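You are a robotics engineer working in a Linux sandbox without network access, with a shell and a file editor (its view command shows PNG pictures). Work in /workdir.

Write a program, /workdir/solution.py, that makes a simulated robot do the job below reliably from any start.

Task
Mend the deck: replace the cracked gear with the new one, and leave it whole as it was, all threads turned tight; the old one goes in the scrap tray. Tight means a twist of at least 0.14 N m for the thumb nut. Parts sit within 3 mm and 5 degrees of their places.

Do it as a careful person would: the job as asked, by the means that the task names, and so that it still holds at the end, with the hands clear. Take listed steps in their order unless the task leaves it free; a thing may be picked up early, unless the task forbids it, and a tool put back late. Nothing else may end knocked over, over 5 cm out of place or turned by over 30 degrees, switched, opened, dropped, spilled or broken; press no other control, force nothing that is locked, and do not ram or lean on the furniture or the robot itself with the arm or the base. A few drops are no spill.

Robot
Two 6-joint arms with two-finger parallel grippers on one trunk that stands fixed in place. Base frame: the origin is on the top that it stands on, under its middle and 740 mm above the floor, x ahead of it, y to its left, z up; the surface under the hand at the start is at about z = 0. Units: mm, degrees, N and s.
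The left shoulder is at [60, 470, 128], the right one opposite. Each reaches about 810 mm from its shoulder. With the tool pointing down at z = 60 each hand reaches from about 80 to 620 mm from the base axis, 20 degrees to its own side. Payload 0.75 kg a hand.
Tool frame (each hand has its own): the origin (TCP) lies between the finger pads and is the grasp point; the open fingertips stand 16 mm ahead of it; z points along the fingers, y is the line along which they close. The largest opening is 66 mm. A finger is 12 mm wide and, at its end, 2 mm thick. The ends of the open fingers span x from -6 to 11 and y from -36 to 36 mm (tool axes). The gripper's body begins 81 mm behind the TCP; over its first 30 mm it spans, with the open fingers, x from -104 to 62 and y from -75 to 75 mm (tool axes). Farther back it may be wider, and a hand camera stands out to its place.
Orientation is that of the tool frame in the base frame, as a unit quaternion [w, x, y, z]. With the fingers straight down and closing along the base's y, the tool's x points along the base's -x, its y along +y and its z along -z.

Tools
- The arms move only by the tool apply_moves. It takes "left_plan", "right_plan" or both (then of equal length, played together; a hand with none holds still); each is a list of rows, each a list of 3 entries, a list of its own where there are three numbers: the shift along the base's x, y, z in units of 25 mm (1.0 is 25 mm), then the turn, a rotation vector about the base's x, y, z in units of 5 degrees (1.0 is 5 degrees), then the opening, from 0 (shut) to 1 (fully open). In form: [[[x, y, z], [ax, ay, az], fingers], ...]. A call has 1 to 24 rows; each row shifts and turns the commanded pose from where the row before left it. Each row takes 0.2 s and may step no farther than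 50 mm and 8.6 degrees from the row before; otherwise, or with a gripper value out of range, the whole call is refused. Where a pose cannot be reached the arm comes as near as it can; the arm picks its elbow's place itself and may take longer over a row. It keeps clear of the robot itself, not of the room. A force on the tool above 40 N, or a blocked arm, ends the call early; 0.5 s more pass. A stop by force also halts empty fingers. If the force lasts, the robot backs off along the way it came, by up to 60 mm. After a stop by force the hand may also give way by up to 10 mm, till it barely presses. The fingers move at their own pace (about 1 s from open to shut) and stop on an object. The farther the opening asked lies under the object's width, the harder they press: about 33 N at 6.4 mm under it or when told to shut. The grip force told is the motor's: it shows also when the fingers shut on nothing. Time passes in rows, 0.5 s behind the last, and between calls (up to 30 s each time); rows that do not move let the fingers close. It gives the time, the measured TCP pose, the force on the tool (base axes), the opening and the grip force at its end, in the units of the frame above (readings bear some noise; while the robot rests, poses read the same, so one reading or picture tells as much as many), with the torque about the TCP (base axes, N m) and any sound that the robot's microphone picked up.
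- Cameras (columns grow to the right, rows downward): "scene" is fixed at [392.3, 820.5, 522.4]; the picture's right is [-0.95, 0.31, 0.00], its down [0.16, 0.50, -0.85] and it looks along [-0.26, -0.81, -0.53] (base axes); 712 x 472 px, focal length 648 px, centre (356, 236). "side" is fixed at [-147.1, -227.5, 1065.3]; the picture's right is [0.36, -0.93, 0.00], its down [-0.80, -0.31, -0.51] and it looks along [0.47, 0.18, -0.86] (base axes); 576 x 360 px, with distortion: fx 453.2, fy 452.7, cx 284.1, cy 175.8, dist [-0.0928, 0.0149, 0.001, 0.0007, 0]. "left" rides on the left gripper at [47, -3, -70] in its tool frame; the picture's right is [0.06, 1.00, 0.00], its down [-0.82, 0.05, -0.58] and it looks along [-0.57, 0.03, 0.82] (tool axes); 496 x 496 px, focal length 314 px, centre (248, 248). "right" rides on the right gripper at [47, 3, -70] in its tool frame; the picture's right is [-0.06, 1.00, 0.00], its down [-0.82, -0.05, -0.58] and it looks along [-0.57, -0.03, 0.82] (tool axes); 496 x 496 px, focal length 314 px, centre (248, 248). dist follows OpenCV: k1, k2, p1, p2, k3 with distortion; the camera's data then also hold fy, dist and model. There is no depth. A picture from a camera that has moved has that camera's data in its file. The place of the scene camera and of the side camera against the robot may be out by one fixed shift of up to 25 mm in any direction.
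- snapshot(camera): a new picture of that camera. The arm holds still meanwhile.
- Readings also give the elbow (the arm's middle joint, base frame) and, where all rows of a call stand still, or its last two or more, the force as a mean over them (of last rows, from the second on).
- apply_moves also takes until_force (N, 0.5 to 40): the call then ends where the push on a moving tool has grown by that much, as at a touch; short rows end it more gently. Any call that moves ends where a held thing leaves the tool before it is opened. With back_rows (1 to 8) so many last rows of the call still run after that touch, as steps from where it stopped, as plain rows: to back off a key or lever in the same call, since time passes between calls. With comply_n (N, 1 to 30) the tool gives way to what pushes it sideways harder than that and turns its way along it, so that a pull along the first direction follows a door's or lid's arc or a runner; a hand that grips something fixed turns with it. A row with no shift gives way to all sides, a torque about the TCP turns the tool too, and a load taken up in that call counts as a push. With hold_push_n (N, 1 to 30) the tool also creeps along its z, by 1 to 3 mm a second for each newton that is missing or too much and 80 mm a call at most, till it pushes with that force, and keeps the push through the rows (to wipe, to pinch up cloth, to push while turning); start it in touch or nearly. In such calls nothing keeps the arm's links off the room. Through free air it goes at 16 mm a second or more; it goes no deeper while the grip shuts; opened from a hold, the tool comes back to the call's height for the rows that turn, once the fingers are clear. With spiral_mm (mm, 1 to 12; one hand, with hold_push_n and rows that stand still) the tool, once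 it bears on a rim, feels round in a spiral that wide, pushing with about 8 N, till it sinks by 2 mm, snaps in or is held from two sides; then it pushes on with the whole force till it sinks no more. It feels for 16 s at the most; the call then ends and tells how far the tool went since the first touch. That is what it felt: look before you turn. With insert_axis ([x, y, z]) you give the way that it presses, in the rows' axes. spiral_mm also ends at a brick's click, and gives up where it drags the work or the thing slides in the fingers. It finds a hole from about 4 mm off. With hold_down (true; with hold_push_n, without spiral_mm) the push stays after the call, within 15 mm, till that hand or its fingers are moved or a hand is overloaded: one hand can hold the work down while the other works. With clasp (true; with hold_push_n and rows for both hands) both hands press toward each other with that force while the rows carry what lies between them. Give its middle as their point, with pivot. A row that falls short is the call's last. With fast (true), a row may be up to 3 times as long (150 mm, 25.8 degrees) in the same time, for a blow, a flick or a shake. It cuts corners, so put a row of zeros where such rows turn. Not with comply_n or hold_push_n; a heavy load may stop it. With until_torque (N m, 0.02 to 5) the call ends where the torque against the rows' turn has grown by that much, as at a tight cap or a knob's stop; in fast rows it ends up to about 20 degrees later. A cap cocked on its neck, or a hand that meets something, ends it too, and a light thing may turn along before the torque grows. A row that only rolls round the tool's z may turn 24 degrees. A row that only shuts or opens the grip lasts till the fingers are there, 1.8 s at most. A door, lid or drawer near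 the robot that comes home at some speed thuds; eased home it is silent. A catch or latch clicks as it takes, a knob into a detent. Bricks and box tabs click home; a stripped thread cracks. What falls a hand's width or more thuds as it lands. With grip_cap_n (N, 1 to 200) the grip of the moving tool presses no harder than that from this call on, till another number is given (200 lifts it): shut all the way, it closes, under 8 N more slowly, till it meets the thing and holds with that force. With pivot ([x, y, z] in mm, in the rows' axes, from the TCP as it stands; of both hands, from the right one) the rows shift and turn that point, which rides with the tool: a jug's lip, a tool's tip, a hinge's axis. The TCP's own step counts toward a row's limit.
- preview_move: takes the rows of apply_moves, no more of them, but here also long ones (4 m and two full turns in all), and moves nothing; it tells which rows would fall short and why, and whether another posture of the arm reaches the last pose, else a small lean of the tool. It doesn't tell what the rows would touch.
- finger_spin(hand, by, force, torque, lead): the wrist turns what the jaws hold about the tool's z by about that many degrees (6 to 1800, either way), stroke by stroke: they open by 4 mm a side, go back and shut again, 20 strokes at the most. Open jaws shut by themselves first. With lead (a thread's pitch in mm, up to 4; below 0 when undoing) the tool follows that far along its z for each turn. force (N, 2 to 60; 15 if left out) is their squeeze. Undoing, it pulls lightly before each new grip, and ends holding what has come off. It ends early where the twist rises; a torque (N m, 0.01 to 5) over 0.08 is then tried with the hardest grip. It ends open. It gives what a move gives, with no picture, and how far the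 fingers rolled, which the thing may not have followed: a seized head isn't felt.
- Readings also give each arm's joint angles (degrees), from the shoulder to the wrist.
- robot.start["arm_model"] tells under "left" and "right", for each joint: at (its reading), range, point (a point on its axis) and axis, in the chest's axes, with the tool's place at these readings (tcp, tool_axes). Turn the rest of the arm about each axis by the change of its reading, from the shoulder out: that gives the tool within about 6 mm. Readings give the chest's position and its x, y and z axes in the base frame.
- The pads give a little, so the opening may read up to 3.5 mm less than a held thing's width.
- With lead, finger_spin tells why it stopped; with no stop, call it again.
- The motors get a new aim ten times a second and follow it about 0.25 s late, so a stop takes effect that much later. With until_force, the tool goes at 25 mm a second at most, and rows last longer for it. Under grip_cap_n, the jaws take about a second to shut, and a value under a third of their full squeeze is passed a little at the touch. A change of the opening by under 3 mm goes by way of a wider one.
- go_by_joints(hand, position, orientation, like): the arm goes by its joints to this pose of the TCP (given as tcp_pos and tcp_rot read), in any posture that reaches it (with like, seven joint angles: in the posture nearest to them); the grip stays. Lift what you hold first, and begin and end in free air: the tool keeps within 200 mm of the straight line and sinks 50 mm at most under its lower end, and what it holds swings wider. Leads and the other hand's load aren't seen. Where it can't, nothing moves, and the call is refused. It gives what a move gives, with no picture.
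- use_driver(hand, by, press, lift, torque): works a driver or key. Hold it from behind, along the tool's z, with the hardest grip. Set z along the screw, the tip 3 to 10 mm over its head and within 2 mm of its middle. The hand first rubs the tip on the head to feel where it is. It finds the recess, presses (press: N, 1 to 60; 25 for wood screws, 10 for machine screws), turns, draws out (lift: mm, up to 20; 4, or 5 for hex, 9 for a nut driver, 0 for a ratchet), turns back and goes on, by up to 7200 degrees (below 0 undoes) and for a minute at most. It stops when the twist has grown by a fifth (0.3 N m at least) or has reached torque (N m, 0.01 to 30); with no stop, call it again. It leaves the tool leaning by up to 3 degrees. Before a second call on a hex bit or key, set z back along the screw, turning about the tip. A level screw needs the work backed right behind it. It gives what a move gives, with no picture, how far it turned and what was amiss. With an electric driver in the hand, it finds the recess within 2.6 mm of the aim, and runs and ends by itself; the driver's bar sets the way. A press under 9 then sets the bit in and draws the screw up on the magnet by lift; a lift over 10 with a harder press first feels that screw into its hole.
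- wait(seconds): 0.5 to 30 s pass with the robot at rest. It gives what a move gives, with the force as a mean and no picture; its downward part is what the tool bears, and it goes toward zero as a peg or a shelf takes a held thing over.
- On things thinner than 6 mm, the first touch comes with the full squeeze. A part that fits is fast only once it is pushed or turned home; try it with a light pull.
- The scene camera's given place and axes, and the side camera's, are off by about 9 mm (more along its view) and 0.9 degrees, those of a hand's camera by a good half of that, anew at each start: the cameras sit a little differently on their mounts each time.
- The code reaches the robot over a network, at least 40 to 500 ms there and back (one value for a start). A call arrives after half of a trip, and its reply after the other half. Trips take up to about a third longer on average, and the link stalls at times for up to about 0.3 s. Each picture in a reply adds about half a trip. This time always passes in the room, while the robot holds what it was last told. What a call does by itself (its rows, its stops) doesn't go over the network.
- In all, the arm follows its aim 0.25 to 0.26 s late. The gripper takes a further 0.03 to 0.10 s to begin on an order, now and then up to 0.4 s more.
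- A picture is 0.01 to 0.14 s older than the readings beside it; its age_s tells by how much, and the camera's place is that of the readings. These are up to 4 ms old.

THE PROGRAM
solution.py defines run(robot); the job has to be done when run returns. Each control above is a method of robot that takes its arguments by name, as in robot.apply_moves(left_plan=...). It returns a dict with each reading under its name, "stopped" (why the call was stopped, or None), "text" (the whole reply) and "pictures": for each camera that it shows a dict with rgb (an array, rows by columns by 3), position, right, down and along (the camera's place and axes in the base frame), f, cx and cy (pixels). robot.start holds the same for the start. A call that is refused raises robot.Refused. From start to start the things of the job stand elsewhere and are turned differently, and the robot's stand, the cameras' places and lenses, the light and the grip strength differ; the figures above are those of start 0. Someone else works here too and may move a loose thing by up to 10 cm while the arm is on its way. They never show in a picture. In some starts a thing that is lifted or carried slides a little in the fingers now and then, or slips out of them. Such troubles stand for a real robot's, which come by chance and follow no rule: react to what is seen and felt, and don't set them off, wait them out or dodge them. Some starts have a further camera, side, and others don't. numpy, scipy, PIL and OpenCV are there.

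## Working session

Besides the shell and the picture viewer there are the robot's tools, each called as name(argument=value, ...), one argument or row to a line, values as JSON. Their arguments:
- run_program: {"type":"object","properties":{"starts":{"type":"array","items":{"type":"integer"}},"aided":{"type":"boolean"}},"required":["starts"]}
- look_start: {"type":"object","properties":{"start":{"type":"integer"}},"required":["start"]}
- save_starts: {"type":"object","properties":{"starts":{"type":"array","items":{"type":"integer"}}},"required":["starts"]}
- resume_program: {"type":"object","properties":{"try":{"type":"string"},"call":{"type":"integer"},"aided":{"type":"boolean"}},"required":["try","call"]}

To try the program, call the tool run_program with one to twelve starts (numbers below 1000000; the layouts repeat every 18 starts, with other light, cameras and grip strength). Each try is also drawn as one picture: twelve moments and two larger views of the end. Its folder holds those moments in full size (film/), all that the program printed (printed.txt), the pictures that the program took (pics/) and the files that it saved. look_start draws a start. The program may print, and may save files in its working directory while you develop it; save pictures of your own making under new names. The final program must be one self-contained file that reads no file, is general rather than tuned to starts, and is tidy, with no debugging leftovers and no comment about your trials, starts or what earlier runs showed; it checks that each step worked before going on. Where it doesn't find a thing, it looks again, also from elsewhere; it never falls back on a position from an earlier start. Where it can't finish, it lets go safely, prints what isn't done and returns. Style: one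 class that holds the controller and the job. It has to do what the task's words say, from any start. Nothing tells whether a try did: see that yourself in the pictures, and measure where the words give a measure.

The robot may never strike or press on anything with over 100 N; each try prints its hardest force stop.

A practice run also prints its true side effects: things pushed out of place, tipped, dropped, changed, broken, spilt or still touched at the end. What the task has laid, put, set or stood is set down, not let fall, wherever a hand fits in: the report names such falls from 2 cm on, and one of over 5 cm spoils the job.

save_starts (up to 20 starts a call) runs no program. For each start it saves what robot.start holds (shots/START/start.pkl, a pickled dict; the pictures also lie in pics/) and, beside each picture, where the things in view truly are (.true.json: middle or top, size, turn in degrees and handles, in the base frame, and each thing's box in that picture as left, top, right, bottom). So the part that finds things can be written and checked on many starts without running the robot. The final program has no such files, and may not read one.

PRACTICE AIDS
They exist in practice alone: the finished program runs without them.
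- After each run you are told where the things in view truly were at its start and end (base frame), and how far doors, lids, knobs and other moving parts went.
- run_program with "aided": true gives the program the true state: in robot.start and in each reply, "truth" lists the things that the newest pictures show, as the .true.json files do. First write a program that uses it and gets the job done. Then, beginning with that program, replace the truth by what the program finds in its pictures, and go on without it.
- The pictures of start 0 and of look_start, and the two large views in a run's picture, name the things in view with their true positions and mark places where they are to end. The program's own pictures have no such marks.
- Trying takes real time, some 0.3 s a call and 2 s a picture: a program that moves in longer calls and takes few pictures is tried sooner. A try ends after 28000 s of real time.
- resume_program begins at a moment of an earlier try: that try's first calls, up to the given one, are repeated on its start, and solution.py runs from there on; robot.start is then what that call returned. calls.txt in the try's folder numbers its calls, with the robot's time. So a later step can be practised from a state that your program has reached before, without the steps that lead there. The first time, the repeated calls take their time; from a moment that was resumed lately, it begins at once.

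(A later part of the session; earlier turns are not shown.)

```bash
cd /workdir; for d in runs/014*; do echo $d $(stat -c %y $d/solution.py | cut -c12-19) $(stat -c %y $d/log.pkl | cut -c12-19); grep -v "^True$" $d/printed.txt | cut -c1-300; done
```

```text
runs/014_start0 01:15:52 01:16:06
mount 0.50 [-3.71  2.98  3.    0.1  -0.04 -0.01]
mount 0.59 [-5.96  3.73  7.86 -0.14 -0.01 -0.57]
mount 0.58 [-6.04  3.87  7.97 -0.09  0.01 -0.53]
mount 0.63 [-6.98  5.54 11.32  0.13 -0.09 -0.05]
mount 0.59 [-5.63  3.17  6.35 -0.11  0.1  -0.73]
mat [-0.19 -0.12]
[None, None, None]
Traceback (most recent call last):
  File "solution.py", line 606, in run
    S=[max(((v,f) for v,f in zip(V[1:4],F) if f),key=lambda s:s[1].count)]; j.calibrate(S,mount)
       ~~~^^^^^^^^^^^^^^^^^^^^^^^^^^^^^^^^^^^^^^^^^^^^^^^^^^^^^^^^^^^^^^^
ValueError: max() iterable argument is empty
runs/014_start11 01:15:02 01:15:58
mount 0.97 [ 0.77  1.38 -0.04 -0.19 -0.12 -0.37]
mount 0.98 [ 0.73  1.53 -0.   -0.15 -0.1  -0.31]
mount 0.97 [ 0.71  1.22 -0.02 -0.24 -0.08 -0.42]
mount 0.93 [ 0.7   1.23  0.01 -0.25 -0.08 -0.41]
mount 0.97 [ 0.63  1.46 -0.01 -0.14 -0.04 -0.33]
mat [-0.21 -0.17]
[(np.float64(0.88), 245), (np.float64(0.98), 245), (np.float64(0.98), 145)]
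True 0.94 297 [-1.61  0.15 -1.44 -0.15 -0.62 -0.05] miss [ 5.66 -4.96 -2.72 -0.39 -0.59 -0.08]
True 0.91 210 [-0.88  0.82 -0.26  0.5  -0.05 -0.03] miss [ 1.88 -3.33 -1.22 -0.77  1.41  0.29]
True 0.92 223 [ 0.15 -0.24  0.35  0.22 -0.27 -0.  ] miss [ 1.94 -1.94  4.16 -0.56 -1.33  0.19]
True 0.94 191 [-0.4   0.52  0.11  0.09  0.04 -0.15] miss [-1.6  -0.21  0.67 -0.88  0.33 -0.01]
True 0.94 302 [ 0.1   0.03  0.36  0.03 -0.07  0.05] miss [ 0.2   1.43  0.54  0.05 -0.05  0.05]
off [-0.   -0.12 -0.07 -0.76 -1.58 -0.29] deck [261.86 146.45] mount change [-0.18  0.26  0.04  0.28  0.11  0.  ] rms 0.5816607906880721
deck off [-1.24  1.99 41.  ] 0.9964177178683826
== checkpoint setup call 21
tray [ 0.02  0.    5.65 22.61 13.9  -0.05]
runs/014_start12 01:15:21 01:16:17
mount 1.00 [-7.8  -1.98  6.59 -0.12  0.21 -0.67]
mount 0.99 [-7.84 -2.11  6.61 -0.19  0.22 -0.69]
mount 0.96 [-7.75 -2.11  6.61 -0.16  0.15 -0.69]
mount 0.91 [-7.72 -2.08  6.63 -0.17  0.13 -0.69]
mount 1.00 [-7.84 -2.14  6.63 -0.19  0.22 -0.71]
mat [-0.25 -0.1 ]
[(np.float64(0.88), 223), None, (np.float64(0.92), 189)]
True 0.93 275 [ 0.02 -1.48 -0.59 -0.21 -0.23 -0.09] miss [ 5.82 -5.63 -1.31  0.07 -0.19 -0.32]
True 0.89 184 [-0.71  0.1   0.71  0.12  0.44  0.04] miss [ 3.94 -3.98 -2.59 -1.78  1.45  0.26]
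True 0.95 221 [-1.14 -0.49  0.28 -0.29  0.58  0.  ] miss [ 0.37  2.22  1.6  -0.37 -1.74  0.34]
True 0.89 199 [-0.13 -0.02 -0.32 -0.13 -0.06 -0.08] miss [-3.7   0.66  4.89 -1.07 -0.27  0.06]
True 0.92 266 [-0.16 -0.6   0.12 -0.27  0.   -0.01] miss [-0.45  1.42 -0.03  0.17  0.26 -0.2 ]
off [ 0.    0.06  0.33  0.34 -1.61 -0.14] deck [293.86 121.91] mount change [-0.21  0.11 -0.14  0.08  0.11  0.  ] rms 0.6760079410762277
deck off [-1.7   2.53 41.  ] 0.3576959110026863
== checkpoint setup call 21
tray [ -7.1  -20.88   3.28  20.71  18.08   5.52]
runs/014_start13 01:15:25 01:16:24
mount 0.99 [-1.72 -4.44  5.84 -0.35 -0.28 -0.27]
mount 1.00 [-1.76 -4.65  5.87 -0.41 -0.27 -0.36]
mount 0.96 [-1.75 -4.72  5.82 -0.45 -0.27 -0.37]
mount 0.93 [-1.74 -4.68  5.85 -0.44 -0.28 -0.36]
mount 0.99 [-1.73 -4.55  5.88 -0.37 -0.3  -0.32]
mat [-0.18 -0.11]
[(np.float64(0.97), 197), (np.float64(0.99), 203), None]
True 0.96 302 [ 5.36 -1.99 -0.55 -0.1   0.36  0.39] miss [ 2.67 -2.01 -7.    0.99  0.51  4.05]
True 0.86 185 [-0.14  0.82 -0.26  0.24  0.21  0.22] miss [-1.14 -0.28 -3.06 -0.44  1.38  0.2 ]
True 0.95 239 [-0.58  0.53  0.19  0.13  0.26  0.05] miss [ 2.45 -0.7   1.79 -0.71 -1.58 -0.05]
True 0.90 203 [ 0.42 -0.11 -0.22  0.02  0.11 -0.06] miss [-2.    1.25 -0.42 -0.3   0.04 -0.12]
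True 0.96 288 [ 0.26  0.36  0.18  0.14 -0.14 -0.03] miss [ 1.23  0.26  2.31 -0.39 -0.43 -0.07]
off [-0.    0.33 -0.36 -1.95  2.45 -4.15] deck [128.49 270.87] mount change [-0.21  0.33 -0.16  0.23  0.18  0.05] rms 0.5272813360289423
deck off [ 1.26 -3.66 41.  ] -0.6384718949405936
== checkpoint setup call 21
-1 170 every row is in reach
-1 -170 every row is in reach
tray [-3.65 -0.56  3.39 -1.34  0.67  0.37]
runs/014_start15 01:15:51 01:16:47
mount 0.98 [ 6.42  1.75 -4.84  0.03  0.48 -0.06]
mount 0.99 [ 6.39  1.38 -4.74 -0.1   0.47 -0.18]
mount 0.93 [ 6.47  1.46 -4.83 -0.04  0.43 -0.15]
mount 0.98 [ 6.47  1.52 -4.78 -0.06  0.41 -0.11]
mount 0.98 [ 6.44  1.74 -4.78  0.08  0.44 -0.11]
mat [-0.18 -0.15]
[(np.float64(0.95), 225), (np.float64(0.96), 194), None]
True 0.94 293 [ 0.47 -4.2   0.75  0.2  -0.6  -0.13] miss [ 5.88 -3.83 -9.13  1.19 -0.22 -1.56]
True 0.90 202 [-0.62  0.23 -0.41  0.12  0.23  0.06] miss [ 0.32 -1.11 -1.09 -0.43  1.78  0.46]
True 0.96 244 [ 0.04 -0.55 -0.51 -0.13  0.08  0.  ] miss [ 1.73 -1.69  4.51 -1.09 -1.79 -0.25]
True 0.94 230 [-0.28  0.02 -0.04 -0.03 -0.05 -0.02] miss [-0.56  0.9   0.91 -0.28  0.27  0.11]
True 0.94 305 [ 0.07  0.06  0.25  0.   -0.12 -0.04] miss [-0.84  2.15  0.55 -0.23 -0.16 -0.13]
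off [ 0.    0.11  0.27 -1.75  1.13  1.38] deck [147.92 254.99] mount change [-0.    0.22 -0.01  0.21 -0.05 -0.02] rms 0.4345899132646063
deck off [ 1.35 -3.29 41.  ] -0.19182865513997172
== checkpoint setup call 20
-1 170 every row is in reach
-1 -170 every row is in reach
tray [-2.15 -0.89 -0.36 -1.8   0.24  0.05]
runs/014_start16 01:15:21 01:16:21
mount 0.99 [ 0.82 -0.84  1.13 -0.37 -0.16 -0.06]
mount 0.96 [ 0.75 -1.06  1.13 -0.46 -0.1  -0.11]
mount 0.97 [ 0.84 -1.08  1.16 -0.46 -0.18 -0.12]
mount 0.92 [ 0.77 -1.12  1.13 -0.49 -0.12 -0.13]
mount 0.95 [ 0.8  -1.04  1.17 -0.43 -0.15 -0.12]
mat [-0.21 -0.13]
[(np.float64(0.94), 200), (np.float64(0.98), 196), (np.float64(0.89), 263)]
True 0.93 292 [ 2.63 -1.12 -0.54  0.14 -0.14  0.26] miss [ 1.65 -3.29 -1.52  0.34  0.14  3.39]
True 0.89 179 [ 1.37 -0.03  0.01  0.25  0.05  0.15] miss [ 0.91 -1.4   1.44 -0.98  0.62 -0.43]
True 0.97 248 [ 0.06 -0.13 -0.27 -0.04  0.12  0.11] miss [ 1.68 -1.9   2.58 -1.09 -1.91 -0.32]
True 0.92 214 [ 0.07 -0.01 -0.25  0.   -0.04 -0.01] miss [-2.92  1.88  5.08 -0.88 -0.05  0.14]
True 0.95 290 [ 0.23  0.11 -0.4   0.07 -0.29 -0.02] miss [ 0.56 -0.26  0.11  0.43  0.21  0.21]
off [-0.   -0.53  0.4   2.43 -2.35 -2.41] deck [202.49  55.34] mount change [-0.27  0.3  -0.26  0.12  0.22  0.03] rms 0.6089173671055392
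deck off [-1.28  3.73 41.  ] 0.028643063831822246
== checkpoint setup call 21
tray [-19.44 -24.46 -15.45   5.31   9.2   20.48]
runs/014_start17 01:15:03 01:15:54
mount 0.99 [ 8.11  1.82 -8.54 -0.32 -0.27  0.28]
mount 0.98 [ 8.17  1.51 -8.44 -0.41 -0.32  0.17]
mount 0.98 [ 8.18  1.52 -8.52 -0.42 -0.32  0.19]
mount 0.95 [ 8.07  1.58 -8.54 -0.41 -0.25  0.22]
mount 0.99 [ 8.14  1.64 -8.47 -0.35 -0.3   0.2 ]
mat [-0.27 -0.06]
[(np.float64(0.97), 315), (np.float64(0.97), 169), None]
True 0.95 261 [-0.4   0.07  0.05  0.15  0.03  0.1 ] miss [ 2.75 -4.44 -6.01  0.06  0.2   0.43]
True 0.96 228 [-0.31  0.61 -0.28  0.17  0.05  0.05] miss [ 1.   -3.31 -4.35 -1.32  1.6   0.53]
True 0.96 289 [ 0.25 -0.31  0.12  0.2  -0.13  0.05] miss [ 1.67  1.26  5.13 -0.38 -2.52 -0.01]
True 0.87 199 [ 0.25  0.1   0.41  0.12 -0.08  0.06] miss [-1.72  0.05  0.58 -0.63  0.17 -0.35]
True 0.96 193 [ 0.26 -0.06  0.23  0.18  0.03 -0.07] miss [-0.44  0.65  2.03 -0.11 -0.21  0.1 ]
off [ 0.   -0.09  0.1   0.67  0.41 -0.73] deck [271.61 233.84] mount change [0.01 0.26 0.01 0.21 0.06 0.01] rms 0.35222766087961954
deck off [ 0.01 -0.01 41.  ] -0.5822708051136942
== checkpoint setup call 20
tray [-0.93 -1.2   6.46 -1.37  0.58 -0.03]
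runs/014_start2 01:15:21 01:16:16
mount 1.00 [  7.97  -1.99 -11.52  -0.05  -0.23  -0.05]
mount 1.00 [  7.88  -2.38 -11.42  -0.15  -0.19  -0.2 ]
mount 0.95 [  7.87  -2.26 -11.62  -0.11  -0.15  -0.14]
mount 0.99 [  7.9   -2.35 -11.54  -0.17  -0.18  -0.16]
mount 0.97 [  7.87  -2.14 -11.5   -0.05  -0.17  -0.14]
mat [-0.19 -0.13]
[None, (np.float64(0.94), 294), None]
True 0.90 288 [-1.05 -2.33 -1.   -0.05 -0.21 -0.09] miss [ 2.43 -0.76 -7.71  0.84 -0.24 -3.39]
True 0.91 288 [-0.26  0.34 -0.25  0.55 -0.35 -0.04] miss [ 1.1  -1.8  -2.98 -0.02  1.47  0.42]
True 0.97 235 [-0.14 -0.08 -0.49  0.32 -0.07 -0.05] miss [ 1.91 -1.45  4.92 -1.95 -1.58  0.48]
True 0.96 200 [ 0.41  0.17 -0.1  -0.04 -0.24  0.04] miss [-0.79  2.19 -0.63 -0.41  0.62 -0.47]
True 0.95 267 [-0.63 -0.04 -0.11 -0.09  0.35  0.04] miss [-0.27  0.38  0.97 -0.19  0.   -0.48]
off [-0.    0.42 -0.25 -1.52  1.86  3.14] deck [ 61.35 212.6 ] mount change [-0.35 -0.13 -0.17  0.03  0.19 -0.04] rms 0.5642193295239667
deck off [ 0.01 -1.65 41.  ] -0.8045764116633336
== checkpoint setup call 20
tray [-2.15 -1.01  2.98 -1.52  0.39  0.54]
runs/014_start3 01:15:47 01:16:40
mount 0.99 [-1.86 -2.01  1.14  0.17  0.24 -0.42]
mount 0.97 [-1.89 -2.24  1.14  0.07  0.25 -0.48]
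mount 0.96 [-1.85 -2.31  1.19  0.05  0.21 -0.5 ]
mount 0.95 [-1.83 -2.29  1.18  0.04  0.21 -0.5 ]
mount 0.99 [-1.92 -2.25  1.16  0.07  0.28 -0.49]
mat [-0.26 -0.09]
[(np.float64(0.92), 177), (np.float64(0.9), 190), (np.float64(0.93), 282)]
True 0.91 257 [ 0.28 -1.16 -0.64  0.06 -0.24 -0.17] miss [ 3.87 -3.94 -4.64  0.21 -0.12  0.11]
True 0.92 186 [0.56 0.39 0.09 0.22 0.13 0.02] miss [ 0.61 -4.17 -2.41 -0.55  1.82 -0.04]
True 0.95 237 [-0.97 -0.25 -0.35 -0.17  0.09 -0.01] miss [ 3.34 -1.36  3.81 -0.91 -1.39 -0.08]
True 0.92 199 [-0.62 -0.5  -0.17 -0.19  0.3  -0.05] miss [-2.96  1.76  4.09 -0.72  0.47 -0.07]
True 0.91 262 [ 0.22 -0.23 -0.42  0.02 -0.18 -0.09] miss [ 1.02 -0.3   0.75 -0.09 -0.11  0.28]
off [-0.   -0.18  0.41  2.96 -0.1  -0.2 ] deck [176.18  74.46] mount change [-0.19  0.16 -0.33  0.04  0.28  0.  ] rms 0.6341735002362752
deck off [-0.76  2.6  41.  ] -1.402167127810955
== checkpoint setup call 21
tray [-10.2  -42.52  -1.16  -0.78   1.44  22.07]
runs/014_start6 01:15:02 01:16:05
mount 0.93 [ 4.82  0.16 -0.37  0.15  0.18  0.17]
mount 0.99 [ 4.76 -0.06 -0.4   0.03  0.22  0.12]
mount 0.95 [ 4.79 -0.17 -0.44  0.02  0.2   0.08]
mount 0.96 [ 4.84 -0.1  -0.42  0.    0.16  0.12]
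mount 1.00 [ 4.73 -0.19 -0.39  0.    0.24  0.06]
mat [-0.19 -0.17]
[(np.float64(0.87), 208), None, (np.float64(0.92), 201)]
True 0.95 263 [ 4.57  2.5  -0.47 -0.02  0.29  0.01] miss [ 3.12 -2.85 -0.98  0.01  0.01 -0.93]
True 0.93 214 [-0.74  1.   -0.32  0.07  0.15 -0.  ] miss [-1.3   0.23 -0.84 -1.22  1.25  0.04]
True 0.97 245 [ 0.17 -0.65  0.11 -0.07 -0.24 -0.01] miss [ 2.76  2.94 -0.54 -0.14 -1.38 -0.02]
True 0.87 202 [ 0.11  0.04  0.05 -0.06 -0.01 -0.01] miss [-1.72 -0.87 10.39 -1.24 -0.2   0.15]
True 0.94 209 [ 0.06 -0.27 -0.27  0.03  0.05 -0.02] miss [-1.56  1.48 -3.8   1.67  1.35  0.  ]
off [ 0.    0.08 -0.1   1.04  0.08  0.98] deck [391.15  34.18] mount change [ 0.11  0.35 -0.04  0.36  0.05 -0.01] rms 0.3986328364371176
deck off [-0.68  0.89 41.  ] -0.33357528649814583
== checkpoint setup call 21
tray [-1.16 -1.14 -0.32 -1.54  1.24 -0.26]
runs/014_start8 01:15:02 01:16:05
mount 0.99 [ 2.92 -0.96  1.39  0.34 -0.54 -0.07]
mount 0.99 [ 2.88 -1.16  1.43  0.25 -0.52 -0.13]
mount 0.95 [ 2.92 -1.17  1.4   0.25 -0.54 -0.14]
mount 0.90 [ 2.89 -1.16  1.42  0.26 -0.52 -0.13]
mount 0.98 [ 2.89 -1.24  1.43  0.24 -0.52 -0.17]
mat [-0.19 -0.14]
[(np.float64(0.94), 247), None, (np.float64(0.96), 278)]
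True 0.89 236 [ 8.21 -4.54 -0.03 -0.12  0.28  0.3 ] miss [ 0.83 -3.32 -3.55 -0.3   0.53  5.02]
True 0.91 219 [ 0.98  0.47 -0.44  0.25 -0.18  0.17] miss [ 1.5  -1.43 -1.86 -0.97  1.11 -0.12]
True 0.96 259 [ 0.53  0.69  0.18 -0.11 -0.23  0.03] miss [ 3.83 -3.84  1.91 -1.14 -2.35 -0.23]
True 0.89 209 [-0.17  0.38 -0.07  0.13  0.05  0.12] miss [-2.81  2.12  3.02 -0.92  0.14  0.03]
True 0.87 184 [ 0.36  0.15  0.35  0.22 -0.05 -0.09] miss [0.27 1.47 0.72 0.14 0.11 0.28]
off [-0.    0.02 -0.26  2.93  0.38 -4.58] deck [276.39 125.34] mount change [-0.06  0.32  0.08  0.05  0.05  0.05] rms 0.6347795244992124
deck off [-0.92  1.47 41.  ] -1.0979325051316522
== checkpoint setup call 21
tray [-49.46 -77.33  -3.67   6.75   8.33  18.06]
runs/014_start9 01:15:48 01:16:42
mount 1.00 [-8.64  2.88  3.97 -0.67  0.07 -0.  ]
mount 0.96 [-8.68  2.82  3.94 -0.71  0.11 -0.01]
mount 1.00 [-8.64  2.79  3.94 -0.73  0.07 -0.02]
mount 0.93 [-8.6   2.85  3.97 -0.69  0.03 -0.01]
mount 1.00 [-8.66  2.82  3.96 -0.7   0.09 -0.02]
mat [-0.22 -0.11]
[None, (np.float64(0.99), 270), (np.float64(0.97), 320)]
True 0.96 256 [-0.05 -3.22  0.34  0.15 -0.12 -0.34] miss [ 4.98 -7.32 -2.25  0.4  -0.39 -1.24]
True 0.94 256 [ 0.64  0.69  0.69  0.52  0.04 -0.12] miss [-1.06  0.34  3.46 -0.78  0.56 -0.37]
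True 0.96 232 [-1.19 -0.07  0.1  -0.09  0.27 -0.05] miss [ 2.11  1.53 -1.94 -0.48 -1.66 -0.46]
True 0.96 201 [ 0.04  0.63 -0.03  0.   -0.14 -0.03] miss [-2.55  2.12  0.61 -0.97  0.81 -0.21]
True 0.98 277 [-0.77 -0.89 -0.05 -0.21  0.55  0.  ] miss [ 0.26  0.61  0.04  0.02  0.46 -0.78]
off [ 0.    0.03  0.68 -0.52 -1.08  3.05] deck [194.03  19.02] mount change [-0.22  0.03 -0.11  0.11  0.28 -0.04] rms 0.7775929853017404
deck off [ 0.04 -0.12 41.  ] 0.3887011158874145
== checkpoint setup call 21
tray [  7.49 -49.26  -1.19   1.46   4.15  20.11]
```

```bash
cd /workdir && ls && cat build.sh && wc -l p*.py
```

```text
__pycache__
an1.py
an10.py
an11.py
an2.py
an3.py
an4.py
an5.py
an6.py
an7.py
an8.py
an9.py
build.sh
bundle.py
devlib.py
exp1.py
exp2.py
exp3.py
exp4.py
exp5.py
exp6.py
explib.py
fingers.pkl
model0.py
mont.py
p1_geom.py
p2_models.py
p3_vision.py
p4_arm.py
p5_job.py
pics
poses0.pkl
poses1.pkl
poses2.pkl
replay.py
runs
s8.pkl
shots
solution.py
src.py
start0
summ.py
summ.txt
vis.py
#!/bin/bash
# build.sh [exp.py] : src.py = program; solution.py = program (+ experiment)
cd /workdir; cat p1_geom.py p2_models.py p3_vision.py p4_arm.py p5_job.py > src.py
if [ -n "$1" ]; then cat src.py explib.py $1 > solution.py; else cp src.py solution.py; fi
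python3 -m py_compile solution.py
  115 p1_geom.py
   73 p2_models.py
  145 p3_vision.py
  164 p4_arm.py
   60 p5_job.py
  557 total
```

```bash
cd /workdir && cat p1_geom.py p2_models.py
```

```text
"""Mend the tape deck: swap its cracked idler gear for the new one.

One arm does the job, guided by its own camera. The camera's place on the hand is measured
from the fingers' outline and the joints' offsets from pictures of the deck. Parts are located
by fitting edge models to the pictures. Units are mm and degrees; poses are 4 x 4 matrices.
"""
from types import SimpleNamespace

import cv2
import numpy as np
from scipy.spatial.transform import Rotation

inv, norm = np.linalg.inv, np.linalg.norm


# ---------------------------------------------------------------- geometry

def pose(R=None, p=(0, 0, 0)):
    T = np.eye(4)
    T[:3, 3] = p
    if R is not None:
        T[:3, :3] = R
    return T


def shift(x=0.0, y=0.0, z=0.0):
    return pose(None, (x, y, z))


def rot(v):
    return cv2.Rodrigues(np.radians(np.asarray(v, float)))[0]


def rotvec(T):
    return Rotation.from_matrix(T[:3, :3]).as_rotvec(degrees=True)


def nudge(v):
    """The pose given by a rotation vector and a shift."""
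    return pose(rot(v[:3]), v[3:])


def apply(T, points):
    return np.asarray(points, float) @ T[:3, :3].T + T[:3, 3]


def gap(T, goal):
    """The shift and the turn that lead from one pose to another, in the base's axes."""
    return np.r_[goal[:3, 3] - T[:3, 3], rotvec(goal[:3, :3] @ T[:3, :3].T)]


def wrap(angle):
    return (angle + 180) % 360 - 180


def heading(v):
    return np.degrees(np.arctan2(v[1], v[0]))


def unit(angle):
    return np.array([np.cos(np.radians(angle)), np.sin(np.radians(angle)), 0.0])


def standing(p, yaw=0.0):
    return pose(rot([0, 0, yaw]), p)


FLIP = pose(np.diag([-1.0, 1.0, -1.0]))


def hand_pose(p, yaw, lean=(0, 0, 0)):
    """Fingers down with the camera looking toward yaw, then leant by a rotation vector."""
    return pose(rot(lean) @ rot([0, 0, yaw]), p) @ FLIP


def yaw_and_lean(T):
    axis = np.cross([0, 0, -1], T[:3, 2])
    lean = axis * np.degrees(np.arctan2(norm(axis), -T[2, 2])) / max(norm(axis), 1e-9)
    return heading(-rot(-lean) @ T[:3, 0]), lean


def minimise(misses, v, rounds=6):
    """Gauss-Newton on scaled misses; the later rounds discount the large ones."""
    for k in range(rounds):
        miss = misses(v)
        J = np.transpose([(misses(v + 0.01 * step) - miss) / 0.01 for step in np.eye(len(v))])
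        trust = 1 / (1 + (miss / 3) ** 2) if k > 1 else np.ones(len(miss))
        v = v - np.linalg.solve(J.T @ (J * trust[:, None]) + 1e-6 * np.eye(len(v)), J.T @ (trust * miss))
    return v


def forward(chain, q):
    """The tool's pose at these joint angles, and its Jacobian."""
    T, axes, points = np.eye(4), [], []
    for axis, point, angle in zip(chain.axes, chain.points, q - chain.at):
        axes.append(T[:3, :3] @ axis)
        points.append(apply(T, point))
        R = rot(axis * angle)
        T = T @ pose(R, point - R @ point)
    T = T @ chain.tool
    return T, np.vstack([np.radians(np.cross(axes, T[:3, 3] - points)).T, np.transpose(axes)])


def inverse(chain, goal, q):
    """The joint angles near q that bring the tool to the goal."""
    for _ in range(25):
        T, J = forward(chain, q)
        miss = gap(T, goal)
        if np.abs(miss).max() < 0.003:
            break
        step = np.linalg.solve(J.T @ J + 1e-4 * np.eye(6), J.T @ miss)
        q = q + step * min(1, 20 / np.abs(step).max())
    return q


# ---------------------------------------------------------------- shapes of the things

# A tone weighs red, green and blue so that a shape is higher in it than what lies around it.
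LIGHT = np.array([1.0, 1.0, 1.0]) / 3
DARK = -LIGHT
WARM = np.array([0.8, 0.2, -1.0])
BORE = (DARK - WARM) / 2


def ring(x, y, radius, count):
    a = np.arange(count) * 2 * np.pi / count
    return np.c_[x + radius * np.cos(a), y + radius * np.sin(a)], np.cos(np.pi / count)


def slab(x0, x1, y0, y1, radius, counts):
    """A rectangle with round corners, its sides cut into so many pieces."""
    centres = np.array([(x1, y1), (x0, y1), (x0, y0), (x1, y0)]) + radius * np.array([(-1, -1), (1, -1), (1, 1), (-1, 1)])
    outline = []
    for k in range(4):
        a = np.radians(90 * k + np.linspace(0, 90, 4 if radius > 1 else 2))
        arc = radius * np.c_[np.cos(a), np.sin(a)]
        side = np.linspace(centres[k], centres[(k + 1) % 4], counts[k % 2] + 1)[1:-1]
        outline += [centres[k] + arc, side + arc[-1]]
    return np.vstack(outline), 1.0


def prism(shape, z0, z1, far=None, near=None, foot=None, solid=True, weight=1.0):
    """An upright convex prism, with the tones of its top rim's far and near part and of its foot."""
    outline, inset = shape
    side = np.roll(outline, -1, 0) - outline
    length = norm(side, axis=1)
    along = side / length[:, None]
    normal = np.c_[along[:, 1], -along[:, 0]]
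    centre = outline.mean(0)
    middle = centre + (outline + side / 2 - centre) / inset
    return SimpleNamespace(middle=middle, along=along, normal=normal, length=length, z0=z0, z1=z1,
                           offset=(middle * normal).sum(1), tones=(far, near, foot), solid=solid, weight=weight)


def hole(x, y, radius, z, tone=DARK):
    return prism(ring(x, y, radius, 12), z - 1, z, tone, tone, solid=False)


def moved(parts, x, z):
    """The same prisms shifted along x and z."""
    return [SimpleNamespace(**{**vars(p), "middle": p.middle + [x, 0], "offset": p.offset + x * p.normal[:, 0],
                               "z0": p.z0 + z, "z1": p.z1 + z}) for p in parts]


# The deck's frame: origin on the bench under the gear's shaft, x along the bridge, y toward the reels.
STUD_X = 52.0
PLATE_Z, GEAR_Z, BRIDGE_Z, NUT_Z = 28.9, 33.0, 50.0, 59.0
DECK = [
    prism(slab(-81.1, 81.1, -43.9, 72.15, 4, (36, 26)), 27, PLATE_Z, LIGHT, LIGHT),     # plate
    prism(slab(-85.2, 85.2, -48.0, 76.2, 6, (24, 18)), 2, 24.1, DARK),                  # case
    prism(slab(-75.9, -48.35, 22.4, 59.85, 0.05, (7, 9)), PLATE_Z, 30.6, WARM, WARM),   # circuit board
    prism(slab(51.5, 73.7, 34.4, 49.8, 0.05, (6, 4)), PLATE_Z, 40.45, DARK),            # counter
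    prism(ring(30, 62.05, 6.2, 12), 31, 38.9, DARK),                                    # pinch roller
    prism(ring(18, -21, 5.75, 16), 31, 37.1, WARM),                                     # motor pulley
    *(prism(ring(x, 30.1, 15.95, 16), 33, 37.5, DARK, None, DARK, weight=0.2) for x in (-21.25, 21.25)),
    *(prism(ring(x, y, 3.5, 8), PLATE_Z, 39) for x, y in ((-55, 52), (-69, 29), (-69, 52))),
    *(prism(ring(x, 0, 5, 8), PLATE_Z, BRIDGE_Z) for x in (-STUD_X, STUD_X)),           # pillars
]
NUT = [prism(ring(0, 0, 9.66, 24), 4, 12, WARM), hole(0, 0, 2.5, 12, BORE)]
BRIDGE = [prism(slab(-61, 61, -9, 9, 8, (20, 1)), 0, 8.3), hole(0, 0, 2.2, 8.3)]
OLD_GEAR = [prism(ring(0, 0, 19.5, 24), 0, 5), prism(ring(0, 0, 6.5, 16), 5, 16)]

# Straight edges of a finger's outline in the tool's frame, y from its inner face: ends, samples.
FINGER_EDGES = [((15.56, 17.63, -20), (8.28, 2, 15.82), 14),
                ((8.28, 0, 15.82), (-1.54, 0, 15.82), 6),
                ((-1.54, 0, 15.82), (-20, 5.18, -35), 20)]
```

```bash
cd /workdir && cat p3_vision.py
```

```text
# ---------------------------------------------------------------- fitting shapes to pictures

def camera_pose(picture):
    axes = np.array([picture["right"], picture["down"], picture["along"]]).T
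    return pose(Rotation.from_matrix(axes).as_matrix(), picture["position"])


def make_view(picture):
    rgb = picture["rgb"]
    return SimpleNamespace(image=cv2.GaussianBlur(rgb.astype(np.float32), (0, 0), 0.7), f=picture["f"],
                           centre=np.array([picture["cx"], picture["cy"]]) - 0.5,
                           hidden=np.zeros(rgb.shape[:2], bool))


def project(view, points):
    """Pixels of points that are given in the camera's frame."""
    return points[..., :2] / np.maximum(points[..., 2:], 1) * view.f + view.centre


def sample(image, pixels):
    pixels = pixels.astype(np.float32)
    return cv2.remap(image, pixels[..., 0], pixels[..., 1], cv2.INTER_LINEAR, borderMode=cv2.BORDER_REPLICATE)


def in_sight(view, pixels):
    size = np.array(view.hidden.shape[::-1])
    at = np.clip(pixels.round().astype(int), 0, size - 1)
    return ((pixels > 3) & (pixels < size - 4)).all(-1) & ~view.hidden[at[..., 1], at[..., 0]]


def hidden_by(part, eye, points):
    """Which points lie behind this prism as seen from the eye."""
    planes = np.vstack([np.c_[part.normal, 0 * part.offset], [[0, 0, 1], [0, 0, -1]]])
    room = np.r_[part.offset + 1.0, part.z1, -part.z0] - planes @ eye
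    run = (points - eye) @ planes.T
    t = room / np.where(run == 0, 1e-9, run)
    return np.where(run < 0, t, 0).max(1) < np.minimum(np.where(run >= 0, t, 1).min(1), 0.998)


def prism_edges(parts, eye):
    """The edge samples that the eye sees; rows of point, tangent, tone, length, weight and part."""
    rows = []
    for k, part in enumerate(parts):
        faces = part.normal @ eye[:2] > part.offset
        for tone, chosen, z, way in zip(part.tones, (~faces, faces, faces), (part.z1, part.z1, part.z0), (1, 1, 1)):
            if tone is not None:
                one = np.ones(chosen.sum())
                rows.append(np.c_[part.middle[chosen], z * one, part.along[chosen], 0 * one,
                                  np.outer(one, tone), part.length[chosen], part.weight * one, k * one])
    rows = np.vstack(rows)
    for k, part in enumerate(parts):
        if part.solid:
            rows = rows[(rows[:, 11] == k) | ~hidden_by(part, eye, rows[:, :3])]
    return rows


def finger_edges(opening):
    rows = []
    for side in (1, -1):
        for a, b, count in FINGER_EDGES:
            a, b = ((np.array(end) + [0, opening / 2, 0]) * [1, side, 1] for end in (a, b))
            length = norm(b - a)
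            for point in np.linspace(a, b, count + 2)[1:-1]:
                rows.append(np.r_[point, side * (b - a) / length, DARK, 1.0, 1.0, 0])
    return np.array(rows)


def find_edges(view, M, rows, reach):
    """Seek each sample's edge across its course, up to reach pixels away."""
    pixels = project(view, apply(M, rows[:, :3]))
    seen = in_sight(view, pixels)
    rows, pixels = rows[seen], pixels[seen]
    if not len(rows):
        return rows, pixels, pixels, np.zeros(0)
    along = project(view, apply(M, rows[:, :3] + 0.1 * rows[:, 3:6])) - pixels
    scale = np.maximum(norm(along, axis=1), 1e-6)
    along /= scale[:, None]
    across = np.c_[-along[:, 1], along[:, 0]]
    steps = np.arange(-reach - 1, reach + 1.01, 0.5)
    line = pixels[:, None] + steps[:, None] * across[:, None]
    spread = (np.clip(4 * scale * rows[:, 9], 0.5, 5)[:, None] * along)[:, None]
    colours = sum(sample(view.image, line + k * spread) for k in (-1, -0.5, 0, 0.5, 1)) / 5
    level = (colours * rows[:, None, 6:9]).sum(2)
    slope = level[:, :-2] - level[:, 2:]
    before, here, after, steps = slope[:, :-2], slope[:, 1:-1], slope[:, 2:], steps[2:-2]
    peak = (here >= before) & (here > after) & (here > 2)
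    score = peak * np.sqrt(np.abs(here)) * np.exp(-(steps / reach) ** 2)
    best = np.arange(len(rows)), score.argmax(1)
    bend = np.minimum(before[best] - 2 * here[best] + after[best], -1e-6)
    offset = steps[best[1]] + np.clip(0.25 * (before[best] - after[best]) / bend, -0.5, 0.5)
    weight = rows[:, 10] * peak[best] * np.clip(here[best] / 10, 0, 1)
    return rows, pixels + offset[:, None] * across, across, weight


def fit(view, M, edges, reaches, spread):
    """Fit a pose in the camera's frame to the picture, starting from M.

    edges gives the samples for an eye; spread is how far the pose may turn and shift in its own axes.
    """
    start, prior = M, np.diag(1 / np.square(spread, dtype=float))
    for reach in reaches:
        rows, found, across, weight = find_edges(view, M, edges(inv(M)[:3, 3]), reach)
        if len(rows) < 8:
            return SimpleNamespace(M=start, quality=0.0, count=0, error=np.asarray(spread, float))
        tolerance = max(0.4, reach / 4)
        for _ in range(4):
            seen = apply(M, rows[:, :3])
            miss = ((project(view, seen) - found) * across).sum(1)
            pull = np.c_[across, -(across * seen[:, :2]).sum(1) / seen[:, 2]] * view.f / seen[:, 2:] @ M[:3, :3]
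            J = np.c_[np.radians(np.cross(rows[:, :3], pull)), pull]
            trust = weight / (1 + (miss / tolerance) ** 2) ** 2 / tolerance ** 2
            away = inv(start) @ M
            stiffness = J.T @ (J * trust[:, None]) + prior
            M = M @ nudge(-np.linalg.solve(stiffness, J.T @ (trust * miss) + prior @ np.r_[rotvec(away), away[:3, 3]]))
    good = (np.abs(miss) < 1) * weight
    return SimpleNamespace(M=M, quality=good.sum() / rows[:, 10].sum(), count=good.sum(),
                           error=np.sqrt(np.diag(inv(stiffness))))


def fit_parts(view, M, parts, reaches, spread):
    return fit(view, M, lambda eye: prism_edges(parts, eye), reaches, spread)


def finger_shadow(view, mount, opening):
    """The pixels that the fingers cover."""
    mask = np.zeros(view.hidden.shape, np.uint8)
    outline = np.array([(15.6, 80, -20), (15.6, 17.6, -20), (8.3, 2, 15.8), (8.3, 0, 15.8), (-1.5, 0, 15.8),
                        (-26, 6.8, -52), (-26, 80, -52)]) + [0, opening / 2, 0]
    for side in (1, -1):
        corners = project(view, apply(inv(mount), outline * [1, side, 1]))
        cv2.fillPoly(mask, [corners.round().astype(np.int32)], 1)
    return cv2.dilate(mask, np.ones((7, 7), np.uint8)) > 0


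def chroma(image):
    return np.log((image[..., ::2] + 4) / (image[..., 1:2] + 4))


def from_above(view, camera, xs, ys, z):
    """The picture laid on a level plane (rows along x, columns along y), and where it shows that plane."""
    points = apply(inv(camera), np.dstack([*np.meshgrid(xs, ys, indexing="ij"), np.full((len(xs), len(ys)), z)]))
    pixels = project(view, points)
    return sample(view.image, pixels), in_sight(view, pixels) & (points[..., 2] > 20)
```

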